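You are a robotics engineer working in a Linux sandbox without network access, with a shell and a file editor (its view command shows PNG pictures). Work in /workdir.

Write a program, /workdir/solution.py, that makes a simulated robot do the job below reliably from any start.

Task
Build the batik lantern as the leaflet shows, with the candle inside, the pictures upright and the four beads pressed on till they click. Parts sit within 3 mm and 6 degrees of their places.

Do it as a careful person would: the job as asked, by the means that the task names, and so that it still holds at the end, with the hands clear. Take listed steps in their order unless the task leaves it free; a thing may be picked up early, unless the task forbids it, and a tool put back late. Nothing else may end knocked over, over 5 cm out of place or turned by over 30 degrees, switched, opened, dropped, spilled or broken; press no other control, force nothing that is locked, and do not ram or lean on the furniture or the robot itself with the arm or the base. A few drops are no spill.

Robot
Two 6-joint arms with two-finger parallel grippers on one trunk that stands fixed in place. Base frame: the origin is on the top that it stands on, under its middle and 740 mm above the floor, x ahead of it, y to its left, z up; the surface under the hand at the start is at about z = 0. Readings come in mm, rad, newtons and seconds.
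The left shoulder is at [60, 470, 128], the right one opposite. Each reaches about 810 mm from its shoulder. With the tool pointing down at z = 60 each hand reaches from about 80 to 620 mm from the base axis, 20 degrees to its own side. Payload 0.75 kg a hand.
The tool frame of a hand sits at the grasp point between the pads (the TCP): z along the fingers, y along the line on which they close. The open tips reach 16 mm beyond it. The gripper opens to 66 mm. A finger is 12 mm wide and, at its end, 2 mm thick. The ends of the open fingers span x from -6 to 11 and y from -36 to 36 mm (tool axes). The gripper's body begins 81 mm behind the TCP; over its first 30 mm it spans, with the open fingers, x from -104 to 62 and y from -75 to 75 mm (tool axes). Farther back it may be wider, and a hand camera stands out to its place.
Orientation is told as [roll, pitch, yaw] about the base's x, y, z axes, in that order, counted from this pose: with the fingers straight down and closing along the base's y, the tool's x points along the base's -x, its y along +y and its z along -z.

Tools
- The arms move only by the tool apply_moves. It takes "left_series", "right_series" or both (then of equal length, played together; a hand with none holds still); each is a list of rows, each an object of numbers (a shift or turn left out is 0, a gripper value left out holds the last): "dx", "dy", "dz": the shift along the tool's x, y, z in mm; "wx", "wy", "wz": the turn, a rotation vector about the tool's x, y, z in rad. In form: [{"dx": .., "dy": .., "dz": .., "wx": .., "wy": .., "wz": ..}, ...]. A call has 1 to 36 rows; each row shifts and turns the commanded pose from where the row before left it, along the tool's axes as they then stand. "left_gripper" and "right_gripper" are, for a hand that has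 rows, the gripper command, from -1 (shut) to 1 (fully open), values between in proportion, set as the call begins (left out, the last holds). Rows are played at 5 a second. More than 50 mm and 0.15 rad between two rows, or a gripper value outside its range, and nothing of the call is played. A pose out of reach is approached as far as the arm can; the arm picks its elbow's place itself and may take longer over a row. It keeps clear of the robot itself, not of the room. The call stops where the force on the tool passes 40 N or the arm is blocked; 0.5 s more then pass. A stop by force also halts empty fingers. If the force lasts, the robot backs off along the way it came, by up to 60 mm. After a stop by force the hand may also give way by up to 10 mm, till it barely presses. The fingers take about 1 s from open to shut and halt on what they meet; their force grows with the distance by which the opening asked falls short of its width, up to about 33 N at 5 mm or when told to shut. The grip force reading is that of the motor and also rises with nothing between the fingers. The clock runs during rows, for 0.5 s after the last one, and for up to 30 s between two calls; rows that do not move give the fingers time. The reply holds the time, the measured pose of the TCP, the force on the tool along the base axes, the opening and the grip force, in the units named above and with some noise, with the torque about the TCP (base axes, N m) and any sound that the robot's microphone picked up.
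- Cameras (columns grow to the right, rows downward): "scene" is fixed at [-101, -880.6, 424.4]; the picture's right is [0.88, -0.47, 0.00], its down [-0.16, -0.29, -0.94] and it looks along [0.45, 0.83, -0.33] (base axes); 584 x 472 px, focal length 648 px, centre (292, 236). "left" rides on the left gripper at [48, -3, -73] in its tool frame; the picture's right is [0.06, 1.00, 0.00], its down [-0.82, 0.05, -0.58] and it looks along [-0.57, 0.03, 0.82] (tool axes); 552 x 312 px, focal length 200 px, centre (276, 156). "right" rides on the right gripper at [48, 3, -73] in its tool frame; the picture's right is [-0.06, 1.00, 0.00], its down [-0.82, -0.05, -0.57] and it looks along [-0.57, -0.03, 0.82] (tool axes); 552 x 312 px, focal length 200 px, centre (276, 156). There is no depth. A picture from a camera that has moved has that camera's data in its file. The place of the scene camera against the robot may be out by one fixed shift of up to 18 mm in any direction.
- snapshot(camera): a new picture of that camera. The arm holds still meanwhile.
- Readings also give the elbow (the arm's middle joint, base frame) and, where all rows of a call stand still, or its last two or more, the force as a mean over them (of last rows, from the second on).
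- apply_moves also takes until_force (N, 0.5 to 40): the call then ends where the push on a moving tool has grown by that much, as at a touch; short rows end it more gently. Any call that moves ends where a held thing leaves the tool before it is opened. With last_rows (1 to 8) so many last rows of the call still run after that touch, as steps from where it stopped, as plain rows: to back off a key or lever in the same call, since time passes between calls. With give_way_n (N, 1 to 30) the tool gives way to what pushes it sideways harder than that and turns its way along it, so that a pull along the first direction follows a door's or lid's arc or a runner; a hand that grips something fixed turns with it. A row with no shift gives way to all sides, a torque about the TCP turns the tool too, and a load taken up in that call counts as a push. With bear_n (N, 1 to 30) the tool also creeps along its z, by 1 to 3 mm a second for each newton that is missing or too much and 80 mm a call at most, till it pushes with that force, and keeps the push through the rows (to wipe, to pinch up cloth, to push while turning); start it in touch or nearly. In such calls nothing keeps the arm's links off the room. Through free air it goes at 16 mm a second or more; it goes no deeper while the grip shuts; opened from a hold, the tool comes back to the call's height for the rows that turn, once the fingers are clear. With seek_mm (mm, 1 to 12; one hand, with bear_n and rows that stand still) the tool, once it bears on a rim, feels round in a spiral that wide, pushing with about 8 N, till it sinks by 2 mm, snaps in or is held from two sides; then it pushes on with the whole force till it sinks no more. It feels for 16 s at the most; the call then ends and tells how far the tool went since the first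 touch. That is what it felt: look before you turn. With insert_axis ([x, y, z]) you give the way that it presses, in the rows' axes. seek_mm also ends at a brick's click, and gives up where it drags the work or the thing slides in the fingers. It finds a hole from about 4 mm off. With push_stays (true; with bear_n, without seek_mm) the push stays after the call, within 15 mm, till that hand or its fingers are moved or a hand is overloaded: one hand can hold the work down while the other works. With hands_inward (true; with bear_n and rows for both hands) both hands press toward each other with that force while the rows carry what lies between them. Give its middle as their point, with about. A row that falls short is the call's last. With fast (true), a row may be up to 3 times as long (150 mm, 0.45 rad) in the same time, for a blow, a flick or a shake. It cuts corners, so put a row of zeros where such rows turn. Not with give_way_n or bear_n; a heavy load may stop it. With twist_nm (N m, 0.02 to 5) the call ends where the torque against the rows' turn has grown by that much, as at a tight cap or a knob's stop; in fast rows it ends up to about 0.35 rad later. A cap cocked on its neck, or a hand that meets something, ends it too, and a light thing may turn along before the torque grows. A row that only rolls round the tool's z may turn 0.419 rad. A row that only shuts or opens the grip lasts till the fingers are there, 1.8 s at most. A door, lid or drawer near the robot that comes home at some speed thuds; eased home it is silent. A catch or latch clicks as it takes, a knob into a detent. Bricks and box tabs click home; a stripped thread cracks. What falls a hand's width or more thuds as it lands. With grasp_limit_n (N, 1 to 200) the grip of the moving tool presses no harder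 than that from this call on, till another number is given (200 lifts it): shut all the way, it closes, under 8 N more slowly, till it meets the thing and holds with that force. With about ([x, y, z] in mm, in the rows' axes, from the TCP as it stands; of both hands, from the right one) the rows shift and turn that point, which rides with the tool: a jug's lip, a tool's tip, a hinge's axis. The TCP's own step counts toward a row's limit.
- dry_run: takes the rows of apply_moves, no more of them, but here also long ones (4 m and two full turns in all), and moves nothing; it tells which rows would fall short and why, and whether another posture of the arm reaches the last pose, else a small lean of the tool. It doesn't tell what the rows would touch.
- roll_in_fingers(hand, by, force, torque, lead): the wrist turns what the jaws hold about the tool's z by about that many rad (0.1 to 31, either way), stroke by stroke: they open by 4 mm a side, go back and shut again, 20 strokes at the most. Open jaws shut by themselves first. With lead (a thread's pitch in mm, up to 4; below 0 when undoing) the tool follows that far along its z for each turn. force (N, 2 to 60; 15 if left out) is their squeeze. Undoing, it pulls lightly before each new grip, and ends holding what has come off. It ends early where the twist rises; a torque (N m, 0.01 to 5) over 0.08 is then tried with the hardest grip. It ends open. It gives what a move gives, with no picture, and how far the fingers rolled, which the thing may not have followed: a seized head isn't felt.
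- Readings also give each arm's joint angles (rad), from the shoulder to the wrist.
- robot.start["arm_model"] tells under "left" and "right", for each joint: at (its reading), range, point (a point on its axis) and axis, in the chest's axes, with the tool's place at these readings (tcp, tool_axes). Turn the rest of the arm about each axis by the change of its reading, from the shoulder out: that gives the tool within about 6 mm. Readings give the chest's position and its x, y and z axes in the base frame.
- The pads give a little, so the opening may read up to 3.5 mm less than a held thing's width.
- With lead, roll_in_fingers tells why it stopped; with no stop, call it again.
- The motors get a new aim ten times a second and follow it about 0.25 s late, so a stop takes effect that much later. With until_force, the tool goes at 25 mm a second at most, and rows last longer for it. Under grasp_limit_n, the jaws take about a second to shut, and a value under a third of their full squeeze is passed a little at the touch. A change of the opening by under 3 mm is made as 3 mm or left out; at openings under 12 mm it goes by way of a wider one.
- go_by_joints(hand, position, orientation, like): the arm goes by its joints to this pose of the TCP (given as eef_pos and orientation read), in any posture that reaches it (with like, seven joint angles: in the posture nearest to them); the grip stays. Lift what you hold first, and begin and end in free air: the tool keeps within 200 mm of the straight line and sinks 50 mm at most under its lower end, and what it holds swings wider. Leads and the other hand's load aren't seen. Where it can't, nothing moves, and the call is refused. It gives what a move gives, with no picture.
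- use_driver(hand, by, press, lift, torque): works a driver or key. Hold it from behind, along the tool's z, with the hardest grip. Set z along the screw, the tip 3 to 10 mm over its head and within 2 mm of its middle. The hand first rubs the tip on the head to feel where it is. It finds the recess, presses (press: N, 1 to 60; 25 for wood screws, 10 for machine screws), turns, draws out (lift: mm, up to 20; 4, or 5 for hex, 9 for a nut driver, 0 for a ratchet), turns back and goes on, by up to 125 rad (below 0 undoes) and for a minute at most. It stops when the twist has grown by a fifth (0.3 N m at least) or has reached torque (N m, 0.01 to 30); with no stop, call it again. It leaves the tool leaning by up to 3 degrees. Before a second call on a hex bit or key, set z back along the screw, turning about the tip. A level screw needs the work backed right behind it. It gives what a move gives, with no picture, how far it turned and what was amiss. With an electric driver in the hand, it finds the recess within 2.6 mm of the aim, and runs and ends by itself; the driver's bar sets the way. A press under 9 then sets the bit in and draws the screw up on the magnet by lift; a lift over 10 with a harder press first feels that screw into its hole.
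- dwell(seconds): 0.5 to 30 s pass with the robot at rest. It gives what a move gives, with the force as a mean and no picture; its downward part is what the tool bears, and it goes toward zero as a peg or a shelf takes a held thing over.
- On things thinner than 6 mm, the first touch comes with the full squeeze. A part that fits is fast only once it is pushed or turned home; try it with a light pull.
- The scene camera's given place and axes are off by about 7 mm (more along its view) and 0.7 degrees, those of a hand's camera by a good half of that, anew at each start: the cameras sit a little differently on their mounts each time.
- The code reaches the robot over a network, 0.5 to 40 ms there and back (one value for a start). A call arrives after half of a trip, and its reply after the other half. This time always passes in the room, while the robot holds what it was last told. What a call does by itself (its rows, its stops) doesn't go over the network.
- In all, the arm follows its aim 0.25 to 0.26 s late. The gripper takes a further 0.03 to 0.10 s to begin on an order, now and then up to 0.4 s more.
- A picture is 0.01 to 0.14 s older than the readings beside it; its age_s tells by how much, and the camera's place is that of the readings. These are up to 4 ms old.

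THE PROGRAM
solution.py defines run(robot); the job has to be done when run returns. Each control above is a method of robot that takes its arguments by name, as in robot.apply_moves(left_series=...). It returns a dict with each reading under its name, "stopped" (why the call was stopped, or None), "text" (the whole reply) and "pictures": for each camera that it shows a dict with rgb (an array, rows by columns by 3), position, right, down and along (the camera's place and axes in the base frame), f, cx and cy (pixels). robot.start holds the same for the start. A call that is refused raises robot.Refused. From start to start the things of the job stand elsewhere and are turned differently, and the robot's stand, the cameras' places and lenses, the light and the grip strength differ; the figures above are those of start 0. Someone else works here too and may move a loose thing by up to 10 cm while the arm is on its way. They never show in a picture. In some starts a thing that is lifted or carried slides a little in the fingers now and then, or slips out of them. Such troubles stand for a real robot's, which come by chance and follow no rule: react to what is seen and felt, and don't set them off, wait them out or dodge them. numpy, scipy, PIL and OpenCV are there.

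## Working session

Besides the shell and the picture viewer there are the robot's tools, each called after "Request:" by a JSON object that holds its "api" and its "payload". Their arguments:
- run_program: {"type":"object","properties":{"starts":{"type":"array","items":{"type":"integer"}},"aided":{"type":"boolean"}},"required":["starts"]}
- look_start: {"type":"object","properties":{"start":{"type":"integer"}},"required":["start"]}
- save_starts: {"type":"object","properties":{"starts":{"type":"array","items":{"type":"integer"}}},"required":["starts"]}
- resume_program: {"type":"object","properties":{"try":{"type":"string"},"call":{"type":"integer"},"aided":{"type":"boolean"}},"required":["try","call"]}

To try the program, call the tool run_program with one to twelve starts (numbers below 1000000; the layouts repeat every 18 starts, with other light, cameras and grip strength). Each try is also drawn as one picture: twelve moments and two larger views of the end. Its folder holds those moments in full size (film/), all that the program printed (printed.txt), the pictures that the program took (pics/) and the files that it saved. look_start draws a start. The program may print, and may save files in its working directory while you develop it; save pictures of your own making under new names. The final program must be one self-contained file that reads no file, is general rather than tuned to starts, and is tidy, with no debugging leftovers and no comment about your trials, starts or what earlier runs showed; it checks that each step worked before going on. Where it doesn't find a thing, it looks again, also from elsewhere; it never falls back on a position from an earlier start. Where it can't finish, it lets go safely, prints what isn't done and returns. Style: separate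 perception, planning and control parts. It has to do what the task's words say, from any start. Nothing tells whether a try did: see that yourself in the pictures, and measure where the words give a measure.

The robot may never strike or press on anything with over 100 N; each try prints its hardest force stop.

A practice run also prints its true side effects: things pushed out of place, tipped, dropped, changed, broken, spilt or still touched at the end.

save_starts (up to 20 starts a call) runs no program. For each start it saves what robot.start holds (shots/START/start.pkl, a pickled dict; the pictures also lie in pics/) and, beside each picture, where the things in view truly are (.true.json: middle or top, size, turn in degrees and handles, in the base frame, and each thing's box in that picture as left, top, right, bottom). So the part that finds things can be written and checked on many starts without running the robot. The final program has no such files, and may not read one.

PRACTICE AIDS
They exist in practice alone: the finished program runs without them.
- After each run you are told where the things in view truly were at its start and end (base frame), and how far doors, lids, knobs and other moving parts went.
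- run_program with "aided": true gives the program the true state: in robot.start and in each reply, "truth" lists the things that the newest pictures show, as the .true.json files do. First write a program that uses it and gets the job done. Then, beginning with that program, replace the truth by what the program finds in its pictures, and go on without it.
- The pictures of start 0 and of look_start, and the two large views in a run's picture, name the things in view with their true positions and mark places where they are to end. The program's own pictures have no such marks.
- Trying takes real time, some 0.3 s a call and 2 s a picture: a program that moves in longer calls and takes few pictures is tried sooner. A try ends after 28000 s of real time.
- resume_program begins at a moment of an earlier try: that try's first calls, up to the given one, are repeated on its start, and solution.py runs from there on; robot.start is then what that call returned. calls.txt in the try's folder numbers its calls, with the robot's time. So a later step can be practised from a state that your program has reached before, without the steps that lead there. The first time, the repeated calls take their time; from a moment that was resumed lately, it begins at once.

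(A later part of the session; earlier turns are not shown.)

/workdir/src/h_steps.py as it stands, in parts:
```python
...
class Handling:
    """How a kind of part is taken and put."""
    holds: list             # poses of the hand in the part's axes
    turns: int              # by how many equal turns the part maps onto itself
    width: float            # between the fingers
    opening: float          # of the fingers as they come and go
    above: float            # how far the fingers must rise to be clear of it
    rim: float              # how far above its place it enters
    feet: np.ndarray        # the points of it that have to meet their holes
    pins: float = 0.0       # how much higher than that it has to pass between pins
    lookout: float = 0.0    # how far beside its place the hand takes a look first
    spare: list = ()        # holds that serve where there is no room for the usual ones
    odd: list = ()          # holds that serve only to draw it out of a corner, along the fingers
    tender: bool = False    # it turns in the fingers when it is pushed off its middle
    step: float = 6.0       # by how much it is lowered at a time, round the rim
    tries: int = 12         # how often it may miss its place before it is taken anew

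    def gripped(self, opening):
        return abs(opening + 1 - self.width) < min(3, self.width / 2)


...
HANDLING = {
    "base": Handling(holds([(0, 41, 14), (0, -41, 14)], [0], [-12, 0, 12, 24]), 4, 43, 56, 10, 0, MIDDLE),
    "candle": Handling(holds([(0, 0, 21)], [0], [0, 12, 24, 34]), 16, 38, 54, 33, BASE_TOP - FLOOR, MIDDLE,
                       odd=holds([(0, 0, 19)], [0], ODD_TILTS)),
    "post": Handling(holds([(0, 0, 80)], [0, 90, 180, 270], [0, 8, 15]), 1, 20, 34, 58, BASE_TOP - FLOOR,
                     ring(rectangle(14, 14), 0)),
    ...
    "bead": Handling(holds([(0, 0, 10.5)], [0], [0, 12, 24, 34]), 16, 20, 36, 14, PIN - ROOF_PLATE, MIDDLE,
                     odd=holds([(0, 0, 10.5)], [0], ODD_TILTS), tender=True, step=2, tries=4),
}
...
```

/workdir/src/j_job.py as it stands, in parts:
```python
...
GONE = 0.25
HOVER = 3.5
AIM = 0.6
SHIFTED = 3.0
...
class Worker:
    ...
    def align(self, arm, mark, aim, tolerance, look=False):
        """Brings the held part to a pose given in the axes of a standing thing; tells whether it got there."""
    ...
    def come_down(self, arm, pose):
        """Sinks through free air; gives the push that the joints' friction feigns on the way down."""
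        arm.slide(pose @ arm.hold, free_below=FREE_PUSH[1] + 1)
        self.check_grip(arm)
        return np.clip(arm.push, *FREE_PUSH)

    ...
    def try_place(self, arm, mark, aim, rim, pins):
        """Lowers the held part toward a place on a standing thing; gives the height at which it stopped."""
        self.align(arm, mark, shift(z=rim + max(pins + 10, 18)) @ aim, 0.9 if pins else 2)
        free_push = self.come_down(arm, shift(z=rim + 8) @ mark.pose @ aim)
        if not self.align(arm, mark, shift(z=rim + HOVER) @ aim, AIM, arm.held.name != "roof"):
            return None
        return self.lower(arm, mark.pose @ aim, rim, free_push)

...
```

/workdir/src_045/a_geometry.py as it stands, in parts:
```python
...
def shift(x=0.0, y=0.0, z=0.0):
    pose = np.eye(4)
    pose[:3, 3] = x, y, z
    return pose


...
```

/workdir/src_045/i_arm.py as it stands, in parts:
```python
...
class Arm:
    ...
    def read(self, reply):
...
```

```bash
cd /workdir/dev; cat ed.py; python - <<'PY'
import re
p='/workdir/src/h_steps.py'; s=open(p).read()
s=s.replace("""    step: float = 6.0       # by how much it is lowered at a time, round the rim
""","""    hover: float = 3.5      # how far above the rim it is lined up
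    step: float = 6.0       # by how much it is lowered at a time, round the rim
""")
s=s.replace("tender=True, step=2, tries=4),","tender=True, hover=5, step=2, tries=4),")
open(p,'w').write(s)
p='/workdir/src/j_job.py'; s=open(p).read()
s=s.replace("HOVER = 3.5\n","")
s=s.replace("""        self.align(arm, mark, shift(z=rim + max(pins + 10, 18)) @ aim, 0.9 if pins else 2)
        free_push = self.come_down(arm, shift(z=rim + 8) @ mark.pose @ aim)
        if not self.align(arm, mark, shift(z=rim + HOVER) @ aim, AIM, arm.held.name != "roof"):
""","""        hover = rim + HANDLING[arm.held.name].hover
        self.align(arm, mark, shift(z=rim + max(pins + 10, 18)) @ aim, 0.9 if pins else 2)
        free_push = self.come_down(arm, shift(z=hover + 4.5) @ mark.pose @ aim)
        if not self.align(arm, mark, shift(z=hover) @ aim, AIM, arm.held.name != "roof"):
""")
open(p,'w').write(s)
PY
grep -n "HOVER\|hover" ../src/*.py; cd ..; dev/build.sh dev; ls dev/force.txt; cat dev/stats.py
```

```text
def path(f):return '/workdir/src/'+f+('' if f.endswith('.py') else '.py')
def sub(f,a,b):
    s=open(path(f)).read();assert s.count(a)==1,(f,s.count(a),a);open(path(f),'w').write(s.replace(a,b))
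def between(f,a,b,new):
    """replaces from the start of a up to the start of b (None: the end)"""
    s=open(path(f)).read();assert s.count(a)==1,(f,s.count(a),a);i=s.index(a);j=len(s) if b is None else s.index(b,i+len(a))
    open(path(f),'w').write(s[:i]+new+s[j:])
../src/h_steps.py:39:    hover: float = 3.5      # how far above the rim it is lined up
../src/h_steps.py:68:                     odd=holds([(0, 0, 10.5)], [0], ODD_TILTS), tender=True, hover=5, step=2, tries=4),
../src/j_job.py:234:        hover = rim + HANDLING[arm.held.name].hover
../src/j_job.py:236:        free_push = self.come_down(arm, shift(z=hover + 4.5) @ mark.pose @ aim)
../src/j_job.py:237:        if not self.align(arm, mark, shift(z=hover) @ aim, AIM, arm.held.name != "roof"):
3 solution.py
import sys,glob,re,collections
for f in sorted(glob.glob('/workdir/runs/%s_start*/trace.txt'%sys.argv[1]),key=lambda f:int(f.split('start')[1].split('/')[0])):
    o=[];L=open(f).read().split('\n');qmin=1
    for l in L:
        w=l.split()
        if len(w)<2:continue
        if w[1]=='LOWER':
            h=float(re.search(r' h (\S+)',l)[1]);k=l.split('LOWER ')[1].split(' h ')[0]
            if h>(5.5 if k=='bead' else 4):o.append('%s:miss-%s(%.0f)'%(w[0],k,h))
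        if w[1]=='aligned' and w[2]=='False':o.append(w[0]+':shifted')
        if w[1]=='aligned' and int(w[3])>16:o.append(w[0]+':long%s'%w[3])
        if w[1] in('TROUBLE','STOPPED','OUT'):o.append(w[0]+':'+' '.join(w[1:])[:70].replace('TROUBLE load.',''))
        if w[1]=='HEARD' and w[2]!='snap':o.append(w[0]+':'+w[2])
        if w[1]=='look':
            q=re.search(r'q (\S+) (\S+)',l)
            if float(q[2])<0.6:o.append('%s:q%s'%(w[0],q[2]))
        if w[1]=='seat':
            q=float(re.search(r' q (\S+)',l)[1])
            if q<0.55:o.append('%s:seatq%s'%(w[0],q))
        if w[1]=='END':o.append(' '.join(w[:-4]))
    print(f.split('/')[-2],' | '.join(o))ls: cannot access 'dev/force.txt': No such file or directory
```

Request:
{"api": "run_program", "payload": {"starts": [135,136,137,138,139,140,141,142,143,144,145,146], "aided": true}}

```text
start 135: the program ran to its end; ended at 957 s after 585 calls; force stops 0; side effects: none; picture: runs/052_start135/film.png
truly, at the start (base frame, mm): lantern base middle [215.0, -64.0, 9.0], turned 26.0 degrees; grooved post middle [264.0, 313.0, 72.0], turned -98.0 degrees; grooved post middle [257.0, 258.0, 72.0], turned -8.0 degrees; grooved post middle [249.0, 204.0, 72.0], turned -98.0 degrees; grooved post middle [241.0, 149.0, 72.0], turned 172.0 degrees; flower pane middle [370.0, -243.0, 58.0], turned -80.0 degrees; flower pane middle [440.0, -333.0, 58.0], turned -80.0 degrees; fish pane middle [387.0, -342.0, 58.0], turned -80.0 degrees; fish pane middle [423.0, -234.0, 58.0], turned -80.0 degrees; lantern roof middle [116.0, -251.0, 22.0], turned 6.0 degrees; corner bead middle [334.0, 226.0, 9.0], turned -44.0 degrees; corner bead middle [374.0, 347.0, 9.0], turned -79.0 degrees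; corner bead middle [407.0, -50.0, 9.0], turned -49.0 degrees; post rack middle [253.0, 231.0, 8.0], turned -98.0 degrees; pane rack middle [405.0, -288.0, 12.0], turned -80.0 degrees; leaflet middle [582.0, 81.0, 133.0], turned -95.0 degrees
truly, at the end (base frame, mm): lantern base middle [216.0, -63.0, 9.0], turned 27.0 degrees; grooved post middle [160.0, -44.0, 72.0], turned -63.0 degrees; grooved post middle [235.0, -6.0, 72.0], turned -153.0 degrees; grooved post middle [273.0, -81.0, 72.0], turned 118.0 degrees; flower pane middle [236.0, -100.0, 70.0], turned -153.0 degrees; flower pane middle [197.0, -25.0, 70.0], turned -153.0 degrees; fish pane middle [254.0, -43.0, 70.0], turned -63.0 degrees; lantern roof middle [217.0, -62.0, 145.0], turned 27.0 degrees; corner bead middle [235.0, -6.0, 138.0], turned 82.0 degrees; corner bead middle [160.0, -44.0, 138.0], turned -41.0 degrees; corner bead middle [273.0, -81.0, 138.0], turned -164.0 degrees; corner bead middle [198.0, -119.0, 138.0], turned -73.0 degrees; pane rack middle [404.0, -289.0, 12.0], turned -81.0 degrees; post rack middle [253.0, 231.0, 8.0], turned -98.0 degrees
The lantern is built.

start 136: the program ran to its end; ended at 1103 s after 666 calls; force stops 0; side effects: none; picture: runs/052_start136/film.png
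truly, at the start (base frame, mm): lantern base middle [333.0, 6.0, 9.0], turned -7.0 degrees; battery candle middle [24.0, 253.0, 25.0], turned -164.0 degrees; grooved post middle [261.0, 296.0, 72.0], turned -87.0 degrees; grooved post middle [264.0, 241.0, 72.0], turned 3.0 degrees; grooved post middle [266.0, 186.0, 72.0], turned -87.0 degrees; grooved post middle [269.0, 131.0, 72.0], turned -177.0 degrees; flower pane middle [372.0, -318.0, 58.0], turned -95.0 degrees; flower pane middle [417.0, -423.0, 58.0], turned -95.0 degrees; fish pane middle [363.0, -418.0, 58.0], turned -95.0 degrees; fish pane middle [426.0, -323.0, 58.0], turned -95.0 degrees; lantern roof middle [213.0, -283.0, 22.0], turned -98.0 degrees; corner bead middle [93.0, 157.0, 9.0], turned -170.0 degrees; corner bead middle [362.0, 285.0, 9.0], turned -166.0 degrees; corner bead middle [218.0, -174.0, 9.0], turned -80.0 degrees; corner bead middle [196.0, 301.0, 9.0], turned 137.0 degrees; post rack middle [265.0, 214.0, 8.0], turned -87.0 degrees
truly, at the end (base frame, mm): lantern base middle [173.0, -41.0, 9.0], turned 31.0 degrees; grooved post middle [187.0, 16.0, 72.0], turned -149.0 degrees; grooved post middle [158.0, -99.0, 72.0], turned 30.0 degrees; grooved post middle [115.0, -27.0, 72.0], turned -59.0 degrees; grooved post middle [230.0, -56.0, 72.0], turned 121.0 degrees; flower pane middle [136.0, -63.0, 70.0], turned -59.0 degrees; fish pane middle [151.0, -5.0, 70.0], turned -150.0 degrees; lantern roof middle [172.0, -42.0, 145.0], turned -59.0 degrees; corner bead middle [230.0, -56.0, 138.0], turned -111.0 degrees; corner bead middle [187.0, 16.0, 138.0], turned 142.0 degrees; corner bead middle [158.0, -99.0, 138.0], turned 68.0 degrees; corner bead middle [115.0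, -27.0, 138.0], turned 104.0 degrees; pane rack middle [393.0, -371.0, 12.0], turned -95.0 degrees; post rack middle [264.0, 217.0, 8.0], turned -87.0 degrees
Trouble: the bead is not where it was.
The lantern is built.

start 137: the program ran to its end; ended at 1030 s after 621 calls; force stops 0; side effects: none; picture: runs/052_start137/film.png
truly, at the start (base frame, mm): lantern base middle [169.0, -55.0, 9.0], turned 169.0 degrees; battery candle middle [31.0, 97.0, 25.0], turned 57.0 degrees; grooved post middle [164.0, 279.0, 72.0], turned -75.0 degrees; grooved post middle [178.0, 226.0, 72.0], turned 15.0 degrees; grooved post middle [192.0, 173.0, 72.0], turned -75.0 degrees; grooved post middle [206.0, 120.0, 72.0], turned -165.0 degrees; flower pane middle [201.0, -222.0, 58.0], turned -80.0 degrees; flower pane middle [272.0, -311.0, 58.0], turned -80.0 degrees; fish pane middle [219.0, -320.0, 58.0], turned -80.0 degrees; fish pane middle [254.0, -212.0, 58.0], turned -80.0 degrees; lantern roof middle [344.0, -22.0, 22.0], turned -126.0 degrees; corner bead middle [207.0, 60.0, 9.0], turned 79.0 degrees; corner bead middle [67.0, 330.0, 9.0], turned 33.0 degrees; corner bead middle [297.0, 149.0, 9.0], turned -10.0 degrees; corner bead middle [312.0, 406.0, 9.0], turned 123.0 degrees; pane rack middle [237.0, -266.0, 12.0], turned -80.0 degrees
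truly, at the end (base frame, mm): lantern base middle [172.0, -32.0, 9.0], turned 120.0 degrees; grooved post middle [230.0, -48.0, 72.0], turned 120.0 degrees; grooved post middle [157.0, -90.0, 72.0], turned 30.0 degrees; grooved post middle [115.0, -17.0, 72.0], turned -60.0 degrees; grooved post middle [188.0, 25.0, 72.0], turned -150.0 degrees; flower pane middle [151.0, 4.0, 70.0], turned -150.0 degrees; fish pane middle [136.0, -54.0, 70.0], turned -60.0 degrees; lantern roof middle [173.0, -32.0, 145.0], turned -150.0 degrees; corner bead middle [230.0, -48.0, 138.0], turned 147.0 degrees; corner bead middle [115.0, -17.0, 138.0], turned -125.0 degrees; corner bead middle [157.0, -90.0, 138.0], turned -14.0 degrees; corner bead middle [188.0, 25.0, 138.0], turned 56.0 degrees; pane rack middle [236.0, -267.0, 12.0], turned -80.0 degrees; post rack middle [185.0, 200.0, 8.0], turned -75.0 degrees
The lantern is built.

start 138: the program ran to its end; ended at 1020 s after 636 calls; force stops 0; side effects: none; picture: runs/052_start138/film.png
truly, at the start (base frame, mm): lantern base middle [183.0, -56.0, 9.0], turned 123.0 degrees; battery candle middle [366.0, 257.0, 25.0], turned 115.0 degrees; grooved post middle [273.0, 257.0, 72.0], turned -85.0 degrees; grooved post middle [277.0, 202.0, 72.0], turned 5.0 degrees; grooved post middle [281.0, 147.0, 72.0], turned -85.0 degrees; grooved post middle [286.0, 92.0, 72.0], turned -175.0 degrees; flower pane middle [334.0, -301.0, 58.0], turned -105.0 degrees; flower pane middle [361.0, -411.0, 58.0], turned -105.0 degrees; fish pane middle [309.0, -398.0, 58.0], turned -105.0 degrees; fish pane middle [387.0, -314.0, 58.0], turned -105.0 degrees; lantern roof middle [83.0, -241.0, 22.0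], turned 102.0 degrees; corner bead middle [205.0, 229.0, 9.0], turned -47.0 degrees; corner bead middle [267.0, 379.0, 9.0], turned -116.0 degrees; corner bead middle [305.0, 6.0, 9.0], turned -82.0 degrees; corner bead middle [400.0, -79.0, 9.0], turned -44.0 degrees; post rack middle [279.0, 175.0, 8.0], turned -85.0 degrees
truly, at the end (base frame, mm): lantern base middle [183.0, -56.0, 9.0], turned 123.0 degrees; grooved post middle [196.0, 2.0, 72.0], turned -147.0 degrees; grooved post middle [171.0, -113.0, 72.0], turned 33.0 degrees; grooved post middle [126.0, -43.0, 72.0], turned -57.0 degrees; fish pane middle [161.0, -20.0, 70.0], turned -148.0 degrees; lantern roof middle [183.0, -55.0, 145.0], turned 123.0 degrees; corner bead middle [196.0, 2.0, 138.0], turned -134.0 degrees; corner bead middle [126.0, -43.0, 138.0], turned -127.0 degrees; corner bead middle [242.0, -68.0, 138.0], turned -141.0 degrees; corner bead middle [171.0, -113.0, 138.0], turned -63.0 degrees; pane rack middle [347.0, -356.0, 12.0], turned -105.0 degrees; post rack middle [279.0, 175.0, 8.0], turned -85.0 degrees
The lantern is built.

start 139: the program ran to its end; ended at 961 s after 594 calls; force stops 0; side effects: none; picture: runs/052_start139/film.png
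truly, at the start (base frame, mm): lantern base middle [385.0, -131.0, 9.0], turned 97.0 degrees; battery candle middle [242.0, -173.0, 25.0], turned 49.0 degrees; grooved post middle [253.0, 235.0, 72.0], turned -80.0 degrees; grooved post middle [263.0, 181.0, 72.0], turned 10.0 degrees; grooved post middle [272.0, 127.0, 72.0], turned -80.0 degrees; grooved post middle [282.0, 73.0, 72.0], turned -170.0 degrees; flower pane middle [309.0, -301.0, 58.0], turned -65.0 degrees; flower pane middle [400.0, -370.0, 58.0], turned -65.0 degrees; fish pane middle [351.0, -392.0, 58.0], turned -65.0 degrees; fish pane middle [358.0, -279.0, 58.0], turned -65.0 degrees; lantern roof middle [126.0, -289.0, 22.0], turned -7.0 degrees; corner bead middle [353.0, 17.0, 9.0], turned 121.0 degrees; corner bead middle [119.0, 122.0, 9.0], turned 119.0 degrees; corner bead middle [241.0, 333.0, 9.0], turned 74.0 degrees; corner bead middle [406.0, 273.0, 9.0], turned 105.0 degrees; post rack middle [268.0, 154.0, 8.0], turned -80.0 degrees
truly, at the end (base frame, mm): lantern base middle [180.0, -36.0, 9.0], turned 121.0 degrees; grooved post middle [194.0, 22.0, 72.0], turned -149.0 degrees; grooved post middle [165.0, -93.0, 72.0], turned 31.0 degrees; grooved post middle [122.0, -22.0, 72.0], turned -59.0 degrees; grooved post middle [237.0, -50.0, 72.0], turned 121.0 degrees; flower pane middle [144.0, -57.0, 70.0], turned -59.0 degrees; fish pane middle [201.0, -72.0, 70.0], turned 31.0 degrees; fish pane middle [158.0, 0.0, 70.0], turned -149.0 degrees; lantern roof middle [179.0, -36.0, 145.0], turned 31.0 degrees; corner bead middle [165.0, -93.0, 138.0], turned 74.0 degrees; corner bead middle [237.0, -50.0, 138.0], turned -133.0 degrees; corner bead middle [122.0, -22.0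, 138.0], turned 73.0 degrees; corner bead middle [194.0, 22.0, 138.0], turned 53.0 degrees; pane rack middle [355.0, -336.0, 12.0], turned -66.0 degrees; post rack middle [267.0, 154.0, 8.0], turned -80.0 degrees
Trouble: the post's grooves face another way than it seemed from afar.
The lantern is built.

start 140: the program ran to its end; ended at 1151 s after 716 calls; force stops 0; side effects: none; picture: runs/052_start140/film.png
truly, at the start (base frame, mm): lantern base middle [460.0, -78.0, 9.0], turned 3.0 degrees; battery candle middle [488.0, 53.0, 25.0], turned -83.0 degrees; grooved post middle [318.0, 232.0, 72.0], turned -97.0 degrees; grooved post middle [311.0, 177.0, 72.0], turned -7.0 degrees; grooved post middle [304.0, 123.0, 72.0], turned -97.0 degrees; grooved post middle [297.0, 68.0, 72.0], turned 173.0 degrees; flower pane middle [420.0, -285.0, 58.0], turned -114.0 degrees; flower pane middle [429.0, -399.0, 58.0], turned -114.0 degrees; fish pane middle [380.0, -377.0, 58.0], turned -114.0 degrees; fish pane middle [470.0, -307.0, 58.0], turned -114.0 degrees; lantern roof middle [240.0, -297.0, 22.0], turned -109.0 degrees; corner bead middle [394.0, 234.0, 9.0], turned -115.0 degrees; corner bead middle [376.0, 102.0, 9.0], turned 29.0 degrees; post rack middle [307.0, 150.0, 8.0], turned -97.0 degrees; pane rack middle [425.0, -342.0, 12.0], turned -114.0 degrees; leaflet middle [653.0, 40.0, 133.0], turned -88.0 degrees
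truly, at the end (base frame, mm): lantern base middle [173.0, -36.0, 9.0], turned -61.0 degrees; grooved post middle [116.0, -19.0, 72.0], turned -61.0 degrees; grooved post middle [190.0, 21.0, 72.0], turned -151.0 degrees; grooved post middle [230.0, -53.0, 72.0], turned 119.0 degrees; flower pane middle [211.0, -16.0, 70.0], turned -62.0 degrees; fish pane middle [154.0, 1.0, 70.0], turned -152.0 degrees; lantern roof middle [173.0, -36.0, 145.0], turned -61.0 degrees; corner bead middle [230.0, -53.0, 138.0], turned -144.0 degrees; corner bead middle [190.0, 21.0, 138.0], turned 8.0 degrees; corner bead middle [116.0, -19.0, 138.0], turned 17.0 degrees; corner bead middle [157.0, -92.0, 138.0], turned 79.0 degrees; pane rack middle [421.0, -342.0, 12.0], turned -114.0 degrees; post rack middle [307.0, 150.0, 8.0], turned -97.0 degrees
Trouble: the candle is not where it was.
The lantern is built.

start 141: the program ran to its end; ended at 1205 s after 733 calls; force stops 0; side effects: none; picture: runs/052_start141/film.png
truly, at the start (base frame, mm): lantern base middle [303.0, 29.0, 9.0], turned -122.0 degrees; battery candle middle [452.0, 382.0, 25.0], turned 18.0 degrees; grooved post middle [322.0, 340.0, 72.0], turned -89.0 degrees; grooved post middle [323.0, 285.0, 72.0], turned 1.0 degrees; grooved post middle [324.0, 230.0, 72.0], turned -89.0 degrees; grooved post middle [326.0, 175.0, 72.0], turned -179.0 degrees; flower pane middle [354.0, -288.0, 58.0], turned -64.0 degrees; flower pane middle [446.0, -355.0, 58.0], turned -64.0 degrees; fish pane middle [397.0, -379.0, 58.0], turned -64.0 degrees; fish pane middle [402.0, -265.0, 58.0], turned -64.0 degrees; lantern roof middle [103.0, -127.0, 22.0], turned 174.0 degrees; corner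 bead middle [73.0, 13.0, 9.0], turned 21.0 degrees; corner bead middle [389.0, 332.0, 9.0], turned 124.0 degrees; corner bead middle [493.0, 164.0, 9.0], turned -43.0 degrees; corner bead middle [149.0, 286.0, 9.0], turned 141.0 degrees; post rack middle [324.0, 257.0, 8.0], turned -89.0 degrees
truly, at the end (base frame, mm): lantern base middle [175.0, -50.0, 9.0], turned -136.0 degrees; grooved post middle [176.0, 9.0, 72.0], turned -136.0 degrees; grooved post middle [234.0, -51.0, 72.0], turned 134.0 degrees; grooved post middle [115.0, -49.0, 72.0], turned -46.0 degrees; grooved post middle [174.0, -109.0, 72.0], turned 44.0 degrees; flower pane middle [145.0, -79.0, 70.0], turned 134.0 degrees; lantern roof middle [175.0, -50.0, 145.0], turned -46.0 degrees; corner bead middle [174.0, -109.0, 138.0], turned 64.0 degrees; corner bead middle [234.0, -51.0, 138.0], turned 92.0 degrees; corner bead middle [176.0, 8.0, 138.0], turned -4.0 degrees; corner bead middle [115.0, -49.0, 138.0], turned 70.0 degrees; pane rack middle [399.0, -322.0, 12.0], turned -65.0 degrees; post rack middle [324.0, 257.0, 8.0], turned -88.0 degrees
Trouble: the bead is not where it was.
The lantern is built.

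start 142: the program ran to its end; ended at 1024 s after 619 calls; force stops 0; side effects: none; picture: runs/052_start142/film.png
truly, at the start (base frame, mm): lantern base middle [221.0, -244.0, 9.0], turned -26.0 degrees; battery candle middle [144.0, 239.0, 25.0], turned -103.0 degrees; grooved post middle [438.0, 253.0, 72.0], turned -89.0 degrees; grooved post middle [439.0, 198.0, 72.0], turned 1.0 degrees; grooved post middle [439.0, 143.0, 72.0], turned -89.0 degrees; grooved post middle [440.0, 88.0, 72.0], turned -179.0 degrees; flower pane middle [415.0, -315.0, 58.0], turned -105.0 degrees; flower pane middle [441.0, -426.0, 58.0], turned -105.0 degrees; fish pane middle [389.0, -412.0, 58.0], turned -105.0 degrees; fish pane middle [467.0, -329.0, 58.0], turned -105.0 degrees; lantern roof middle [344.0, -19.0, 22.0], turned -83.0 degrees; corner bead middle [287.0, 196.0, 9.0], turned 173.0 degrees; corner bead middle [105.0, -1.0, 9.0], turned 128.0 degrees; corner bead middle [224.0, 188.0, 9.0], turned 3.0 degrees; corner bead middle [428.0, -114.0, 9.0], turned 163.0 degrees; post rack middle [439.0, 171.0, 8.0], turned -89.0 degrees
truly, at the end (base frame, mm): lantern base middle [178.0, -35.0, 9.0], turned -61.0 degrees; grooved post middle [121.0, -18.0, 72.0], turned -61.0 degrees; grooved post middle [161.0, -92.0, 72.0], turned 29.0 degrees; grooved post middle [194.0, 22.0, 72.0], turned -151.0 degrees; grooved post middle [235.0, -52.0, 72.0], turned 119.0 degrees; flower pane middle [141.0, -55.0, 70.0], turned -61.0 degrees; fish pane middle [158.0, 2.0, 70.0], turned -151.0 degrees; fish pane middle [198.0, -72.0, 70.0], turned -152.0 degrees; lantern roof middle [178.0, -35.0, 145.0], turned -61.0 degrees; corner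 bead middle [194.0, 22.0, 138.0], turned 139.0 degrees; corner bead middle [235.0, -52.0, 138.0], turned 160.0 degrees; corner bead middle [120.0, -18.0, 138.0], turned 2.0 degrees; corner bead middle [161.0, -92.0, 138.0], turned -171.0 degrees; pane rack middle [429.0, -371.0, 12.0], turned -105.0 degrees; post rack middle [438.0, 171.0, 8.0], turned -89.0 degrees
Trouble: the bead is not where it was.
The lantern is built.

start 143: the program ran to its end; ended at 1170 s after 730 calls; force stops 0; side effects: none; picture: runs/052_start143/film.png
truly, at the start (base frame, mm): lantern base middle [140.0, 95.0, 9.0], turned -81.0 degrees; battery candle middle [218.0, 425.0, 25.0], turned -149.0 degrees; grooved post middle [342.0, 475.0, 72.0], turned -78.0 degrees; grooved post middle [354.0, 421.0, 72.0], turned 12.0 degrees; grooved post middle [366.0, 368.0, 72.0], turned -78.0 degrees; grooved post middle [378.0, 314.0, 72.0], turned -168.0 degrees; flower pane middle [344.0, -121.0, 58.0], turned -87.0 degrees; flower pane middle [402.0, -219.0, 58.0], turned -87.0 degrees; fish pane middle [348.0, -221.0, 58.0], turned -87.0 degrees; fish pane middle [398.0, -119.0, 58.0], turned -87.0 degrees; lantern roof middle [210.0, -104.0, 22.0], turned 155.0 degrees; corner bead middle [196.0, 307.0, 9.0], turned -26.0 degrees; corner bead middle [353.0, 41.0, 9.0], turned -154.0 degrees; corner bead middle [304.0, 158.0, 9.0], turned -132.0 degrees; corner bead middle [303.0, 4.0, 9.0], turned -160.0 degrees; pane rack middle [373.0, -170.0, 12.0], turned -87.0 degrees
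truly, at the end (base frame, mm): lantern base middle [173.0, -45.0, 9.0], turned -75.0 degrees; grooved post middle [121.0, -15.0, 72.0], turned -75.0 degrees; grooved post middle [202.0, 7.0, 72.0], turned -165.0 degrees; grooved post middle [224.0, -75.0, 72.0], turned 105.0 degrees; flower pane middle [162.0, -4.0, 70.0], turned -165.0 degrees; fish pane middle [214.0, -34.0, 70.0], turned -75.0 degrees; lantern roof middle [173.0, -44.0, 145.0], turned 105.0 degrees; corner bead middle [121.0, -15.0, 138.0], turned -34.0 degrees; corner bead middle [224.0, -75.0, 138.0], turned -131.0 degrees; corner bead middle [202.0, 7.0, 138.0], turned -174.0 degrees; corner bead middle [143.0, -96.0, 138.0], turned -100.0 degrees; post rack middle [361.0, 395.0, 8.0], turned -78.0 degrees; pane rack middle [373.0, -170.0, 12.0], turned -87.0 degrees
Trouble: the bead is not where it was.
The lantern is built.

start 144: the program ran to its end; ended at 960 s after 585 calls; force stops 0; side effects: none; picture: runs/052_start144/film.png
truly, at the start (base frame, mm): lantern base middle [411.0, 47.0, 9.0], turned -91.0 degrees; battery candle middle [200.0, 1.0, 25.0], turned -45.0 degrees; grooved post middle [337.0, 320.0, 72.0], turned -89.0 degrees; grooved post middle [338.0, 265.0, 72.0], turned 1.0 degrees; grooved post middle [339.0, 210.0, 72.0], turned -89.0 degrees; grooved post middle [340.0, 155.0, 72.0], turned -179.0 degrees; flower pane middle [339.0, -341.0, 58.0], turned -100.0 degrees; flower pane middle [376.0, -448.0, 58.0], turned -100.0 degrees; fish pane middle [323.0, -440.0, 58.0], turned -100.0 degrees; fish pane middle [393.0, -350.0, 58.0], turned -100.0 degrees; lantern roof middle [308.0, -164.0, 22.0], turned -61.0 degrees;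 corner bead middle [128.0, 146.0, 9.0], turned 14.0 degrees; corner bead middle [406.0, 209.0, 9.0], turned 6.0 degrees; corner bead middle [231.0, 170.0, 9.0], turned 73.0 degrees; corner bead middle [63.0, 328.0, 9.0], turned 114.0 degrees; post rack middle [338.0, 238.0, 8.0], turned -89.0 degrees
truly, at the end (base frame, mm): lantern base middle [179.0, -44.0, 9.0], turned -45.0 degrees; grooved post middle [179.0, 15.0, 72.0], turned -135.0 degrees; grooved post middle [238.0, -44.0, 72.0], turned 135.0 degrees; grooved post middle [119.0, -44.0, 72.0], turned -45.0 degrees; fish pane middle [149.0, -14.0, 70.0], turned -136.0 degrees; lantern roof middle [178.0, -44.0, 145.0], turned -45.0 degrees; corner bead middle [179.0, -103.0, 138.0], turned 43.0 degrees; corner bead middle [119.0, -44.0, 138.0], turned -136.0 degrees; corner bead middle [238.0, -44.0, 138.0], turned 112.0 degrees; corner bead middle [179.0, 15.0, 138.0], turned 131.0 degrees; pane rack middle [358.0, -395.0, 12.0], turned -100.0 degrees; post rack middle [338.0, 238.0, 8.0], turned -89.0 degrees
The lantern is built.

start 145: the program ran to its end; ended at 978 s after 616 calls; force stops 0; side effects: none; picture: runs/052_start145/film.png
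truly, at the start (base frame, mm): lantern base middle [208.0, -10.0, 9.0], turned -175.0 degrees; battery candle middle [411.0, 285.0, 25.0], turned -9.0 degrees; grooved post middle [317.0, 269.0, 72.0], turned -88.0 degrees; grooved post middle [319.0, 214.0, 72.0], turned 2.0 degrees; grooved post middle [322.0, 159.0, 72.0], turned -88.0 degrees; grooved post middle [324.0, 104.0, 72.0], turned -178.0 degrees; flower pane middle [302.0, -249.0, 58.0], turned -105.0 degrees; flower pane middle [328.0, -359.0, 58.0], turned -105.0 degrees; fish pane middle [276.0, -345.0, 58.0], turned -105.0 degrees; fish pane middle [354.0, -263.0, 58.0], turned -105.0 degrees; lantern roof middle [106.0, -217.0, 22.0], turned 79.0 degrees; corner bead middle [260.0, 94.0, 9.0], turned -150.0 degrees; corner bead middle [202.0, 286.0, 9.0], turned 179.0 degrees; corner bead middle [459.0, -36.0, 9.0], turned -70.0 degrees; corner bead middle [387.0, -97.0, 9.0], turned 166.0 degrees; post rack middle [320.0, 186.0, 8.0], turned -88.0 degrees
truly, at the end (base frame, mm): lantern base middle [179.0, -39.0, 9.0], turned -151.0 degrees; grooved post middle [195.0, 17.0, 72.0], turned -151.0 degrees; grooved post middle [121.0, -23.0, 72.0], turned -61.0 degrees; grooved post middle [236.0, -56.0, 72.0], turned 119.0 degrees; flower pane middle [216.0, -19.0, 70.0], turned -61.0 degrees; fish pane middle [158.0, -3.0, 70.0], turned -151.0 degrees; lantern roof middle [179.0, -39.0, 145.0], turned 29.0 degrees; corner bead middle [195.0, 17.0, 138.0], turned 158.0 degrees; corner bead middle [121.0, -23.0, 138.0], turned -167.0 degrees; corner bead middle [236.0, -56.0, 138.0], turned 47.0 degrees; corner bead middle [163.0, -96.0, 138.0], turned -169.0 degrees; pane rack middle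 [316.0, -305.0, 12.0], turned -105.0 degrees; post rack middle [320.0, 186.0, 8.0], turned -88.0 degrees
The lantern is built.

start 146: the program ran to its end; ended at 1036 s after 664 calls; force stops 0; side effects: none; picture: runs/052_start146/film.png
truly, at the start (base frame, mm): lantern base middle [137.0, -17.0, 9.0], turned -5.0 degrees; battery candle middle [62.0, 114.0, 25.0], turned 145.0 degrees; grooved post middle [293.0, 454.0, 72.0], turned -78.0 degrees; grooved post middle [304.0, 400.0, 72.0], turned 12.0 degrees; grooved post middle [316.0, 346.0, 72.0], turned -78.0 degrees; grooved post middle [327.0, 293.0, 72.0], turned -168.0 degrees; flower pane middle [331.0, -247.0, 58.0], turned -93.0 degrees; flower pane middle [380.0, -350.0, 58.0], turned -93.0 degrees; fish pane middle [326.0, -347.0, 58.0], turned -93.0 degrees; fish pane middle [385.0, -250.0, 58.0], turned -93.0 degrees; lantern roof middle [340.0, -42.0, 22.0], turned -106.0 degrees; corner bead middle [271.0, 150.0, 9.0], turned 67.0 degrees; corner bead middle [343.0, 119.0, 9.0], turned -51.0 degrees; corner bead middle [138.0, 169.0, 9.0], turned -148.0 degrees; corner bead middle [234.0, 108.0, 9.0], turned -35.0 degrees; pane rack middle [356.0, -299.0, 12.0], turned -93.0 degrees
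truly, at the end (base frame, mm): lantern base middle [181.0, -47.0, 9.0], turned -46.0 degrees; grooved post middle [183.0, 12.0, 72.0], turned -136.0 degrees; grooved post middle [241.0, -48.0, 72.0], turned 134.0 degrees; grooved post middle [122.0, -46.0, 72.0], turned -46.0 degrees; grooved post middle [180.0, -106.0, 72.0], turned 44.0 degrees; flower pane middle [152.0, -76.0, 70.0], turned -46.0 degrees; fish pane middle [152.0, -17.0, 70.0], turned -136.0 degrees; lantern roof middle [181.0, -47.0, 145.0], turned -136.0 degrees; corner bead middle [183.0, 12.0, 138.0], turned 57.0 degrees; corner bead middle [241.0, -48.0, 138.0], turned -23.0 degrees; corner bead middle [122.0, -46.0, 138.0], turned -95.0 degrees; corner bead middle [180.0, -106.0, 138.0], turned 8.0 degrees; post rack middle [308.0, 374.0, 8.0], turned -78.0 degrees; pane rack middle [356.0, -299.0, 12.0], turned -93.0 degrees
The lantern is built.
```

```bash
cd /workdir; python dev/stats.py 052; cat runs/052_*/trace.txt | grep 'LOWER bead' | awk '{print $5}' | sort -n | tr '\n' ' '; echo; cat runs/052_*/trace.txt | grep -c "HEARD snap"
```

```text
052_start135 502:seatq0.44 | 551:seatq0.44 | 585 END []
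052_start136 360:shifted | 360:long17 | 420:TROUBLE the bead is not where it was. | 482:seatq0.52 | 523:seatq0.51 | 666 END []
052_start137 265:miss-post(12) | 589:seatq0.49 | 621 END []
052_start138 136:shifted | 271:miss-flower pane(105) | 450:seatq0.47 | 543:seatq0.51 | 636 END []
052_start139 162:TROUBLE the post's grooves face another way than it seemed from afar. | 430:seatq0.48 | 474:seatq0.54 | 594 END []
052_start140 99:TROUBLE the candle is not where it was. | 152:q0.59 | 255:shifted | 255:long17 | 397:miss-flower pane(6) | 436:miss-fish pane(105) | 716 END []
052_start141 75:TROUBLE the bead is not where it was. | 231:long18 | 270:shifted | 294:shifted | 294:long17 | 339:shifted | 536:seatq0.5 | 577:seatq0.49 | 595:miss-bead(9) | 597:seatq0.53 | 692:seatq0.4 | 733 END []
052_start142 308:long17 | 405:q0.56 | 423:TROUBLE the bead is not where it was. | 482:seatq0.54 | 521:seatq0.48 | 600:seatq0.53 | 619 END []
052_start143 179:miss-post(12) | 187:miss-post(12) | 323:shifted | 387:shifted | 505:seatq0.49 | 585:TROUBLE the bead is not where it was. | 645:seatq0.48 | 693:q0.57 | 730 END []
052_start144 422:q0.57 | 585 END []
052_start145 170:shifted | 420:seatq0.47 | 572:miss-bead(10) | 616 END []
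052_start146 147:shifted | 193:shifted | 239:miss-post(12) | 539:seatq0.46 | 624:seatq0.44 | 664 END []
-2.0 -1.2 -1.1 -1.0 -0.8 -0.7 -0.7 -0.6 -0.6 -0.5 -0.4 -0.3 -0.3 -0.3 -0.2 -0.1 -0.1 -0.0 0.1 0.1 0.1 0.1 0.2 0.2 0.3 0.4 0.4 0.4 0.4 0.5 0.6 0.6 0.6 0.7 0.7 0.7 0.8 0.9 0.9 0.9 0.9 1.0 1.0 1.1 1.2 1.2 1.2 1.2 1.2 1.3 1.3 1.3 1.3 1.6 1.6 9.4 10.1 
48
```

```bash
cd /workdir; awk '$1>=572 && $1<=620' runs/052_start141/trace.txt | cut -c1-260; echo ------; awk '$1>=555 && $1<=595' runs/052_start145/trace.txt | cut -c1-260; echo -----; awk '$1>=385 && $1<=452' runs/052_start140/trace.txt | grep -v "look base" | cut -c1-330
```

```text
575   taken [4.0, 0.0, 12.2, 0.0, -0.1, 0.0] 18.8
577     seat [3.6, 0.2, 12.2, -0.0, -0.1, 0.0] q 0.49 n 19 err[-1, -2, 0] tilt1
577     look base q 0.93 0.93 n 230 moved [-0.6, -1.6, 0.6, -0.0, 0.1, 0.2] err[-2, -1, 0] tilt0
581     look base q 0.85 0.85 n 286 moved [-0.4, 0.3, 0.3, -0.0, -0.0, -0.1] err[-2, 0, 0] tilt0
586     look base q 0.82 0.82 n 272 moved [-0.6, 0.1, -0.0, 0.1, 0.1, 0.0] err[-2, 0, 0] tilt0
588     look base q 0.85 0.85 n 293 moved [0.6, -0.5, -0.2, -0.2, -0.1, -0.1] err[-2, 0, 0] tilt0
590     look base q 0.81 0.81 n 311 moved [0.1, 0.3, 0.2, -0.0, 0.0, 0.1] err[-2, 0, 0] tilt0
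593     look base q 0.84 0.84 n 298 moved [-0.2, -0.2, -0.2, 0.1, -0.0, -0.0] err[-2, 0, 0] tilt0
593    aligned True 14 [-0.2, 0.1, -0.2, -0.0, 0.1, 0.1]
595    LOWER bead h 9.4 free 2.5 [(-1.3, -0.1, 12.9, 0.8), (-0.9, 0.5, 9.4, 4.3)]
597     seat [3.6, 0.2, 12.2, -0.0, -0.1, 0.0] q 0.53 n 19 err[-2, -2, -1] tilt0
597     look base q 0.95 0.95 n 211 moved [0.0, 0.0, 0.2, 0.1, -0.1, 0.1] err[-2, 0, 0] tilt0
601     look base q 0.83 0.83 n 299 moved [0.1, -0.1, -0.3, -0.1, 0.1, -0.2] err[-2, 0, 0] tilt0
604     look base q 0.83 0.83 n 282 moved [-0.1, 0.2, 0.2, 0.1, -0.0, 0.1] err[-2, 0, 0] tilt0
604    aligned True 5 [0.3, 0.3, -0.6, 0.1, 0.1, -0.4]
612    LOWER bead h 0.1 free 2.5 [(0.5, 0.5, 14.3, 1.6), (0.6, 0.8, 13.8, 1.8), (-0.8, 0.3, 8.6, 1.0), (0.2, 1.2, 4.6, 1.4), (-0.2, 0.9, 1.7, 2.2), (0.3, 1.0, 0.5, 4.0), (1.3, 1.0, 0.4, 5.2), (3.3, 0.9, 0.1, 12.5)]
616     look bead q 0.77 0.94 n 155 moved [2.1, -0.2, 0.5, 0.0, -0.0, -0.0] err[-1, -1, -1] tilt0
620     look bead q 0.83 0.84 n 395 moved [-1.1, 1.2, 0.3, -0.1, -0.1, -0.1] err[0, 0, -1] tilt0
------
560   taken [4.2, 0.0, 11.7, 0.0, 0.3, 0.0] 19.0
562     seat [4.6, -0.0, 11.7, -0.0, 0.3, 0.0] q 0.64 n 20 err[-1, 2, 0] tilt0
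562     look base q 0.76 0.76 n 361 moved [0.5, -0.3, -0.5, -0.0, 0.1, -0.3] err[-1, 1, 0] tilt0
566     look base q 0.78 0.78 n 394 moved [0.1, -0.1, 0.4, 0.1, -0.1, -0.0] err[-1, 1, 0] tilt0
566    aligned True 2 [0.2, -0.3, 0.1, -0.3, 0.0, -0.0]
572    LOWER bead h 10.1 free 2.9 [(0.1, -0.3, 13.8, 1.7), (0.8, -0.1, 11.9, 1.6), (1.6, 0.0, 11.5, 0.8), (1.8, -0.0, 11.0, 1.7), (2.0, -0.0, 10.2, 1.9), (2.5, 0.1, 10.1, 5.0)]
574     seat [4.7, -0.1, 11.6, -0.0, 0.3, 0.0] q 0.59 n 20 err[0, 2, 1] tilt1
574     look base q 0.72 0.72 n 339 moved [-0.1, 0.5, 0.1, 0.0, 0.0, 0.2] err[-1, 2, 0] tilt0
578     look base q 0.76 0.76 n 408 moved [0.1, -0.4, -0.4, -0.0, 0.1, -0.1] err[-1, 1, 0] tilt0
581     look base q 0.78 0.78 n 392 moved [-0.1, 0.1, -0.4, -0.0, -0.0, 0.1] err[-1, 1, 0] tilt0
583     look base q 0.78 0.78 n 413 moved [0.3, -0.1, 0.6, -0.0, -0.0, -0.1] err[-1, 1, 0] tilt0
586     look base q 0.77 0.77 n 418 moved [-0.1, -0.0, -0.0, 0.0, -0.0, -0.1] err[-1, 1, 0] tilt0
588     look base q 0.75 0.75 n 412 moved [0.1, 0.1, -0.1, -0.1, 0.0, 0.1] err[-1, 1, 0] tilt0
588    aligned True 12 [0.5, -0.6, 1.3, 0.0, -0.3, 0.0]
-----
387     seat [3.6, -0.1, 11.1, 0.2, 0.1, -0.1] q 0.80 n 164 err[7, 0, 0] tilt0
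387    aligned True 3 [-0.4, -0.4, 1.0, -0.4, -0.2, 0.2]
397    LOWER flower pane h 5.5 free 3.9 [(-0.5, -0.2, 102.4, 3.7), (-0.3, -0.4, 96.6, 3.1), (0.1, -0.1, 82.3, 2.6), (-0.2, -0.5, 70.2, 2.5), (-1.1, -0.6, 55.6, 3.0), (-0.8, -1.5, 42.6, 2.6), (-0.6, -1.1, 38.8, 2.8), (-0.3, -0.8, 25.1, 2.8), (-0.8, -0.7, 10.4, 2.8), (-0.1, -1.7, 5.5, 13.4)]
401     look flower pane q 0.69 0.81 n 807 moved [0.7, -0.3, -0.8, 0.2, 0.0, 0.4] err[5, 2, 0] tilt0
401 TAKE fish pane right cost 0.5 tilt 5 [478.0, -305.0] -> [199.0, -72.0]
404     look fish pane q 0.93 0.96 n 227 moved [-0.8, 0.8, -0.8, 0.1, 0.0, -0.0] err[8, 2, 0] tilt0
406     look fish pane q 0.75 0.86 n 251 moved [0.1, 0.1, -0.2, -0.0, -0.1, 0.2] err[8, 2, 0] tilt0
410   taken [4.3, 0.0, 11.6, 0.0, -0.1, 0.0] 3.0
412     seat [4.3, -0.1, 11.4, 0.1, -0.0, -0.1] q 0.79 n 167 err[7, -1, 0] tilt1
426     seat [4.3, -0.1, 11.5, 0.1, -0.0, -0.1] q 0.80 n 164 err[7, 0, 1] tilt0
428     seat [4.3, -0.1, 11.4, 0.1, -0.0, -0.1] q 0.79 n 167 err[7, 0, 0] tilt0
430     seat [4.3, -0.1, 11.4, 0.1, -0.0, -0.1] q 0.80 n 164 err[7, 0, 0] tilt0
432     seat [4.3, -0.1, 11.4, 0.1, -0.0, -0.1] q 0.79 n 167 err[7, 0, 0] tilt0
435     seat [4.3, -0.1, 11.4, 0.2, -0.0, -0.1] q 0.81 n 167 err[7, 0, 1] tilt0
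435    aligned True 16 [0.4, 0.2, -0.3, 0.1, -0.1, 0.0]
436    LOWER fish pane h 105.0 free 3.0 [(0.8, 1.4, 105.0, 9.2)]
439     seat [4.3, -0.1, 11.4, 0.1, 0.0, -0.1] q 0.78 n 167 err[7, 0, 0] tilt0
447     seat [4.3, -0.1, 11.4, 0.1, 0.0, -0.1] q 0.79 n 164 err[7, -1, 1] tilt0
447    aligned True 2 [0.2, -0.3, -0.1, 0.3, -0.1, 0.0]
```

```bash
cd /workdir; wc -l src/*.py; cat src/a_geometry.py src/c_parts.py
```

```text
   98 src/a_geometry.py
   89 src/b_shapes.py
  139 src/c_parts.py
  307 src/d_fit.py
   82 src/e_search.py
  137 src/f_linkage.py
  213 src/g_bench.py
   72 src/g_seat.py
  146 src/h_plan.py
  241 src/h_steps.py
  168 src/i_arm.py
  336 src/j_job.py
  137 src/k_run.py
 2165 total
"""Builds the batik lantern with two arms.

The hands' cameras survey the table, and the fit of the parts' shapes to these pictures gives both the parts' places
and the arms' own errors. The base is brought to where both hands reach it. Then candle, posts, panes, roof and beads
go in one by one: each is measured in the fingers, lined up by sight, lowered by touch and checked with another look.
"""
import contextlib
import dataclasses
import functools
import itertools

import cv2
import numpy as np
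from scipy.optimize import linear_sum_assignment
from scipy.spatial import ConvexHull
from scipy.spatial.transform import Rotation


class Trouble(Exception):
    """A step did not work."""


class Lost(Trouble):
    """A thing is not where it was."""


# ======================================================================================
# Geometry: poses are 4 x 4 matrices, lengths are in mm and angles in rad.
# ======================================================================================

DEG = np.pi / 180
UP = np.array([0.0, 0.0, 1.0])
TOOL_DOWN = np.diag([-1.0, 1.0, -1.0, 1.0])


def shift(x=0.0, y=0.0, z=0.0):
    pose = np.eye(4)
    pose[:3, 3] = x, y, z
    return pose


def turn(x=0.0, y=0.0, z=0.0):
    """The pose that turns by the rotation vector (x, y, z)."""
    pose = np.eye(4)
    pose[:3, :3] = cv2.Rodrigues(np.array([x, y, z], float))[0]
    return pose


def from_vector(v):
    return shift(*v[:3]) @ turn(*v[3:])


def to_vector(pose):
    return np.r_[pose[:3, 3], Rotation.from_matrix(pose[:3, :3]).as_rotvec()]


def inverse(pose):
    result = np.eye(4)
    result[:3, :3] = pose[:3, :3].T
    result[:3, 3] = -pose[:3, :3].T @ pose[:3, 3]
    return result


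def apply(pose, points):
    return np.asarray(points, float) @ pose[:3, :3].T + pose[:3, 3]


def from_axes(axes, origin):
    pose = shift(*origin)
    pose[:3, :3] = Rotation.from_matrix(np.array(axes, float).T).as_matrix()
    return pose


def flat(x, y, yaw=0.0, z=0.0):
    return shift(x, y, z) @ turn(z=yaw)


def yaw_of(pose):
    return np.arctan2(pose[1, 0] - pose[0, 1], pose[0, 0] + pose[1, 1])


def tilt_of(pose):
    return np.arccos(np.clip(pose[2, 2], -1, 1))


def unit(v):
    v = np.asarray(v, float)
    return v / np.maximum(np.linalg.norm(v, axis=-1, keepdims=True), 1e-12)


def gap(a, b):
    """Distance and angle between two poses."""
    v = to_vector(inverse(a) @ b)
    return np.linalg.norm(v[:3]), np.linalg.norm(v[3:])


def blend(a, b, share):
    return a @ from_vector(share * to_vector(inverse(a) @ b))


# Each part's origin is the middle of its underside.
CORNERS = 42.0 * np.array([(-1, -1), (1, -1), (1, 1), (-1, 1)])
BASE_TOP = 18.0
FLOOR = 6.0
POST_SHOULDER = 116.5
POST_LENGTH = 132.5
PANE_WIDTH = 73.0
PANE_HEIGHT = 104.0
ROOF_PLATE = 6.0
POST_PLACES = [flat(x, 0, z=FLOOR) for x in (-82.5, -27.5, 27.5, 82.5)]
PANE_PLACES = [flat(x, y, z=FLOOR) for x in (-50, 50) for y in (-27, 27)]
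SOCKETS = [turn(z=k * np.pi / 2) @ shift(-42, -42, FLOOR) for k in range(4)]
SLOTS = [turn(z=k * np.pi / 2) @ shift(0, -42, BASE_TOP) for k in range(4)]
PAD = np.array([3.8, 0.0, 12.0])
FINGERTIP = np.array([3.8, 0.0, 16.0])


def base_shape():
    shape = Shape()
    shape.slab(rectangle(124, 124, 8), BASE_TOP, BURNT, ORANGE)
    for outline in [circle(19.5, count=32)] + [rectangle(20.5, 20.5, centre=c) for c in CORNERS]:
        shape.hole(outline, BASE_TOP, ORANGE)
    return shape


def roof_shape():
    shape = Shape()
    shape.slab(rectangle(120, 120, 8), ROOF_PLATE, BURNT, ORANGE)
    for corner in CORNERS:
        shape.hole(circle(4.6, corner, 12), ROOF_PLATE, ORANGE)
    eaves = ring(rectangle(56, 56), 8)
    for a, b in zip(eaves, np.roll(eaves, -1, axis=0)):
        outward = unit(np.cross(b - a, UP))
        shape.edge(a, b, unit(outward + 1.3 * UP), outward, RED, ANY)
    shape.block(eaves, ring(rectangle(16, 16), 24))
    shape.lathe([(8.5, 24), (9.9, 29), (10.1, 38.7), (7, 44)], ANY, YELLOW)
    return shape


def post_shape():
    """A post's grooves open toward its x and its y."""
    shape = Shape()
    half, slit, root = 10, 2.35, 5.1
    outline = np.array([(half, -half), (half, -slit), (root, -slit), (root, slit), (half, slit), (half, half),
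                        (slit, half), (slit, root), (-slit, root), (-slit, half), (-half, half), (-half, -half)])
    sides = [WOOD, ANY, ANY, ANY, WOOD, WOOD, ANY, ANY, ANY, WOOD, WOOD, WOOD]
    shape.loft([ring(outline, 12), ring(outline, POST_SHOULDER)], sides, END_GRAIN)
    shape.loft([ring(rectangle(20, 20), 0), ring(rectangle(20, 20), 12)], WOOD, bottom=WOOD)
    shape.block(ring(outline, 0), ring(outline, POST_SHOULDER))
    shape.lathe([(4, POST_SHOULDER), (4, POST_LENGTH - 2.5), (2.5, POST_LENGTH)], ANY, END_GRAIN, count=12)
    return shape


def pane_shape(cloth):
    shape = Shape()
    outline = rectangle(PANE_WIDTH, 4)
    rings = ring(outline, 0), ring(outline, PANE_HEIGHT)
    shape.loft(rings, [WOOD, BURNT, WOOD, BURNT], BURNT, BURNT)
    shape.block(*rings)
    for side in (1, -1):
        window = np.array([(-side * x, 2 * side, z + PANE_HEIGHT / 2) for x, z in rectangle(55, 86)])
        facing = np.array([0.0, side, 0.0])
        for a, b in zip(window, np.roll(window, -1, axis=0)):
            shape.edge(a, b, facing, facing, cloth, WOOD)
    return shape


def rack_shape(length, width, height):
    shape = Shape()
    shape.slab(rectangle(length, width, 6), height, BURNT, PLY)
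    return shape


def candle_shape():
    shape = Shape()
    shape.lathe([(19, 0), (18.25, 29.1)], ANY, CREAM, ANY, 32)
    shape.block(ring(circle(4.5, count=8), 30), ring(circle(4.5, count=8), 40), [(0, 0, 49)])
    return shape


def bead_shape():
    shape = Shape()
    shape.lathe([(8.3, 0), (9.8, 4), (10.05, 11), (8.8, 15), (4.6, 18)], RED, bottom=RED, count=16)
    shape.glossy_below = 5
    return shape


def finger_shape(side):
    """The finger on one side of the shut gripper, in the tool's axes."""
    shape = Shape()
    mirror = np.array([1, side, 1])
    lines = [((16.6, 19.7, -24), (8.8, 1.7, 16)), ((8.8, -0.1, 16), (-1.2, -0.1, 16)),
             ((-1.2, -0.1, 16), (-23, 5.9, -44))]
    for line in lines:
        a, b = (mirror * line)[::side]
        facing = unit((48, 0, -73) - a)
        shape.edge(a, b, facing, -facing, BLACK, ANY)
    tip = [(x, y, 16) for x in (-1.2, 8.8) for y in (-0.1, 1.7)]
    root = [(x, y, -50) for x in (-25.2, 21.8) for y in (6.5, 31.5)]
    knuckle = [(x, y, z) for x, z in circle(14.5, (17, -55), 12) for y in (6, 33)]
    carriage = [(x, y, -81) for x in (-27, 26) for y in (10, 33)]
    shape.block(mirror * tip, mirror * root)
    shape.block(mirror * knuckle, mirror * carriage)
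    return shape


def box_shape(low, high):
    shape = Shape()
    shape.block(list(itertools.product(*zip(low, high))))
    return shape


def foot_shape(*tiers):
    """A round foot, with the radius and height of each tier, is covered by this and its turn by 45 degrees."""
    shape = Shape()
    for (radius, height), sides in itertools.product(tiers, [(2, 0.8), (0.8, 2)]):
        outline = radius * rectangle(*sides)
        shape.block(ring(outline, 0), ring(outline, height))
    return shape


SHAPES = {
    "base": base_shape(),
    "roof": roof_shape(),
    "post": post_shape(),
    "flower pane": pane_shape(PINK),
    "fish pane": pane_shape(BLUE),
    "post rack": rack_shape(210, 52, 16),
    "pane rack": rack_shape(200, 90, 24),
    "candle": candle_shape(),
    "bead": bead_shape(),
}
FINGERS = {side: finger_shape(side) for side in (1, -1)}
ARM_FOOT = foot_shape((102, 20), (62, 175))
POLE_FOOT = foot_shape((52, 45), (42, 105))
POLE = box_shape((-40, -32, 0), (40, 32, 900))
POLE_POSE = shift(z=70) @ turn(y=-27 * DEG)
```

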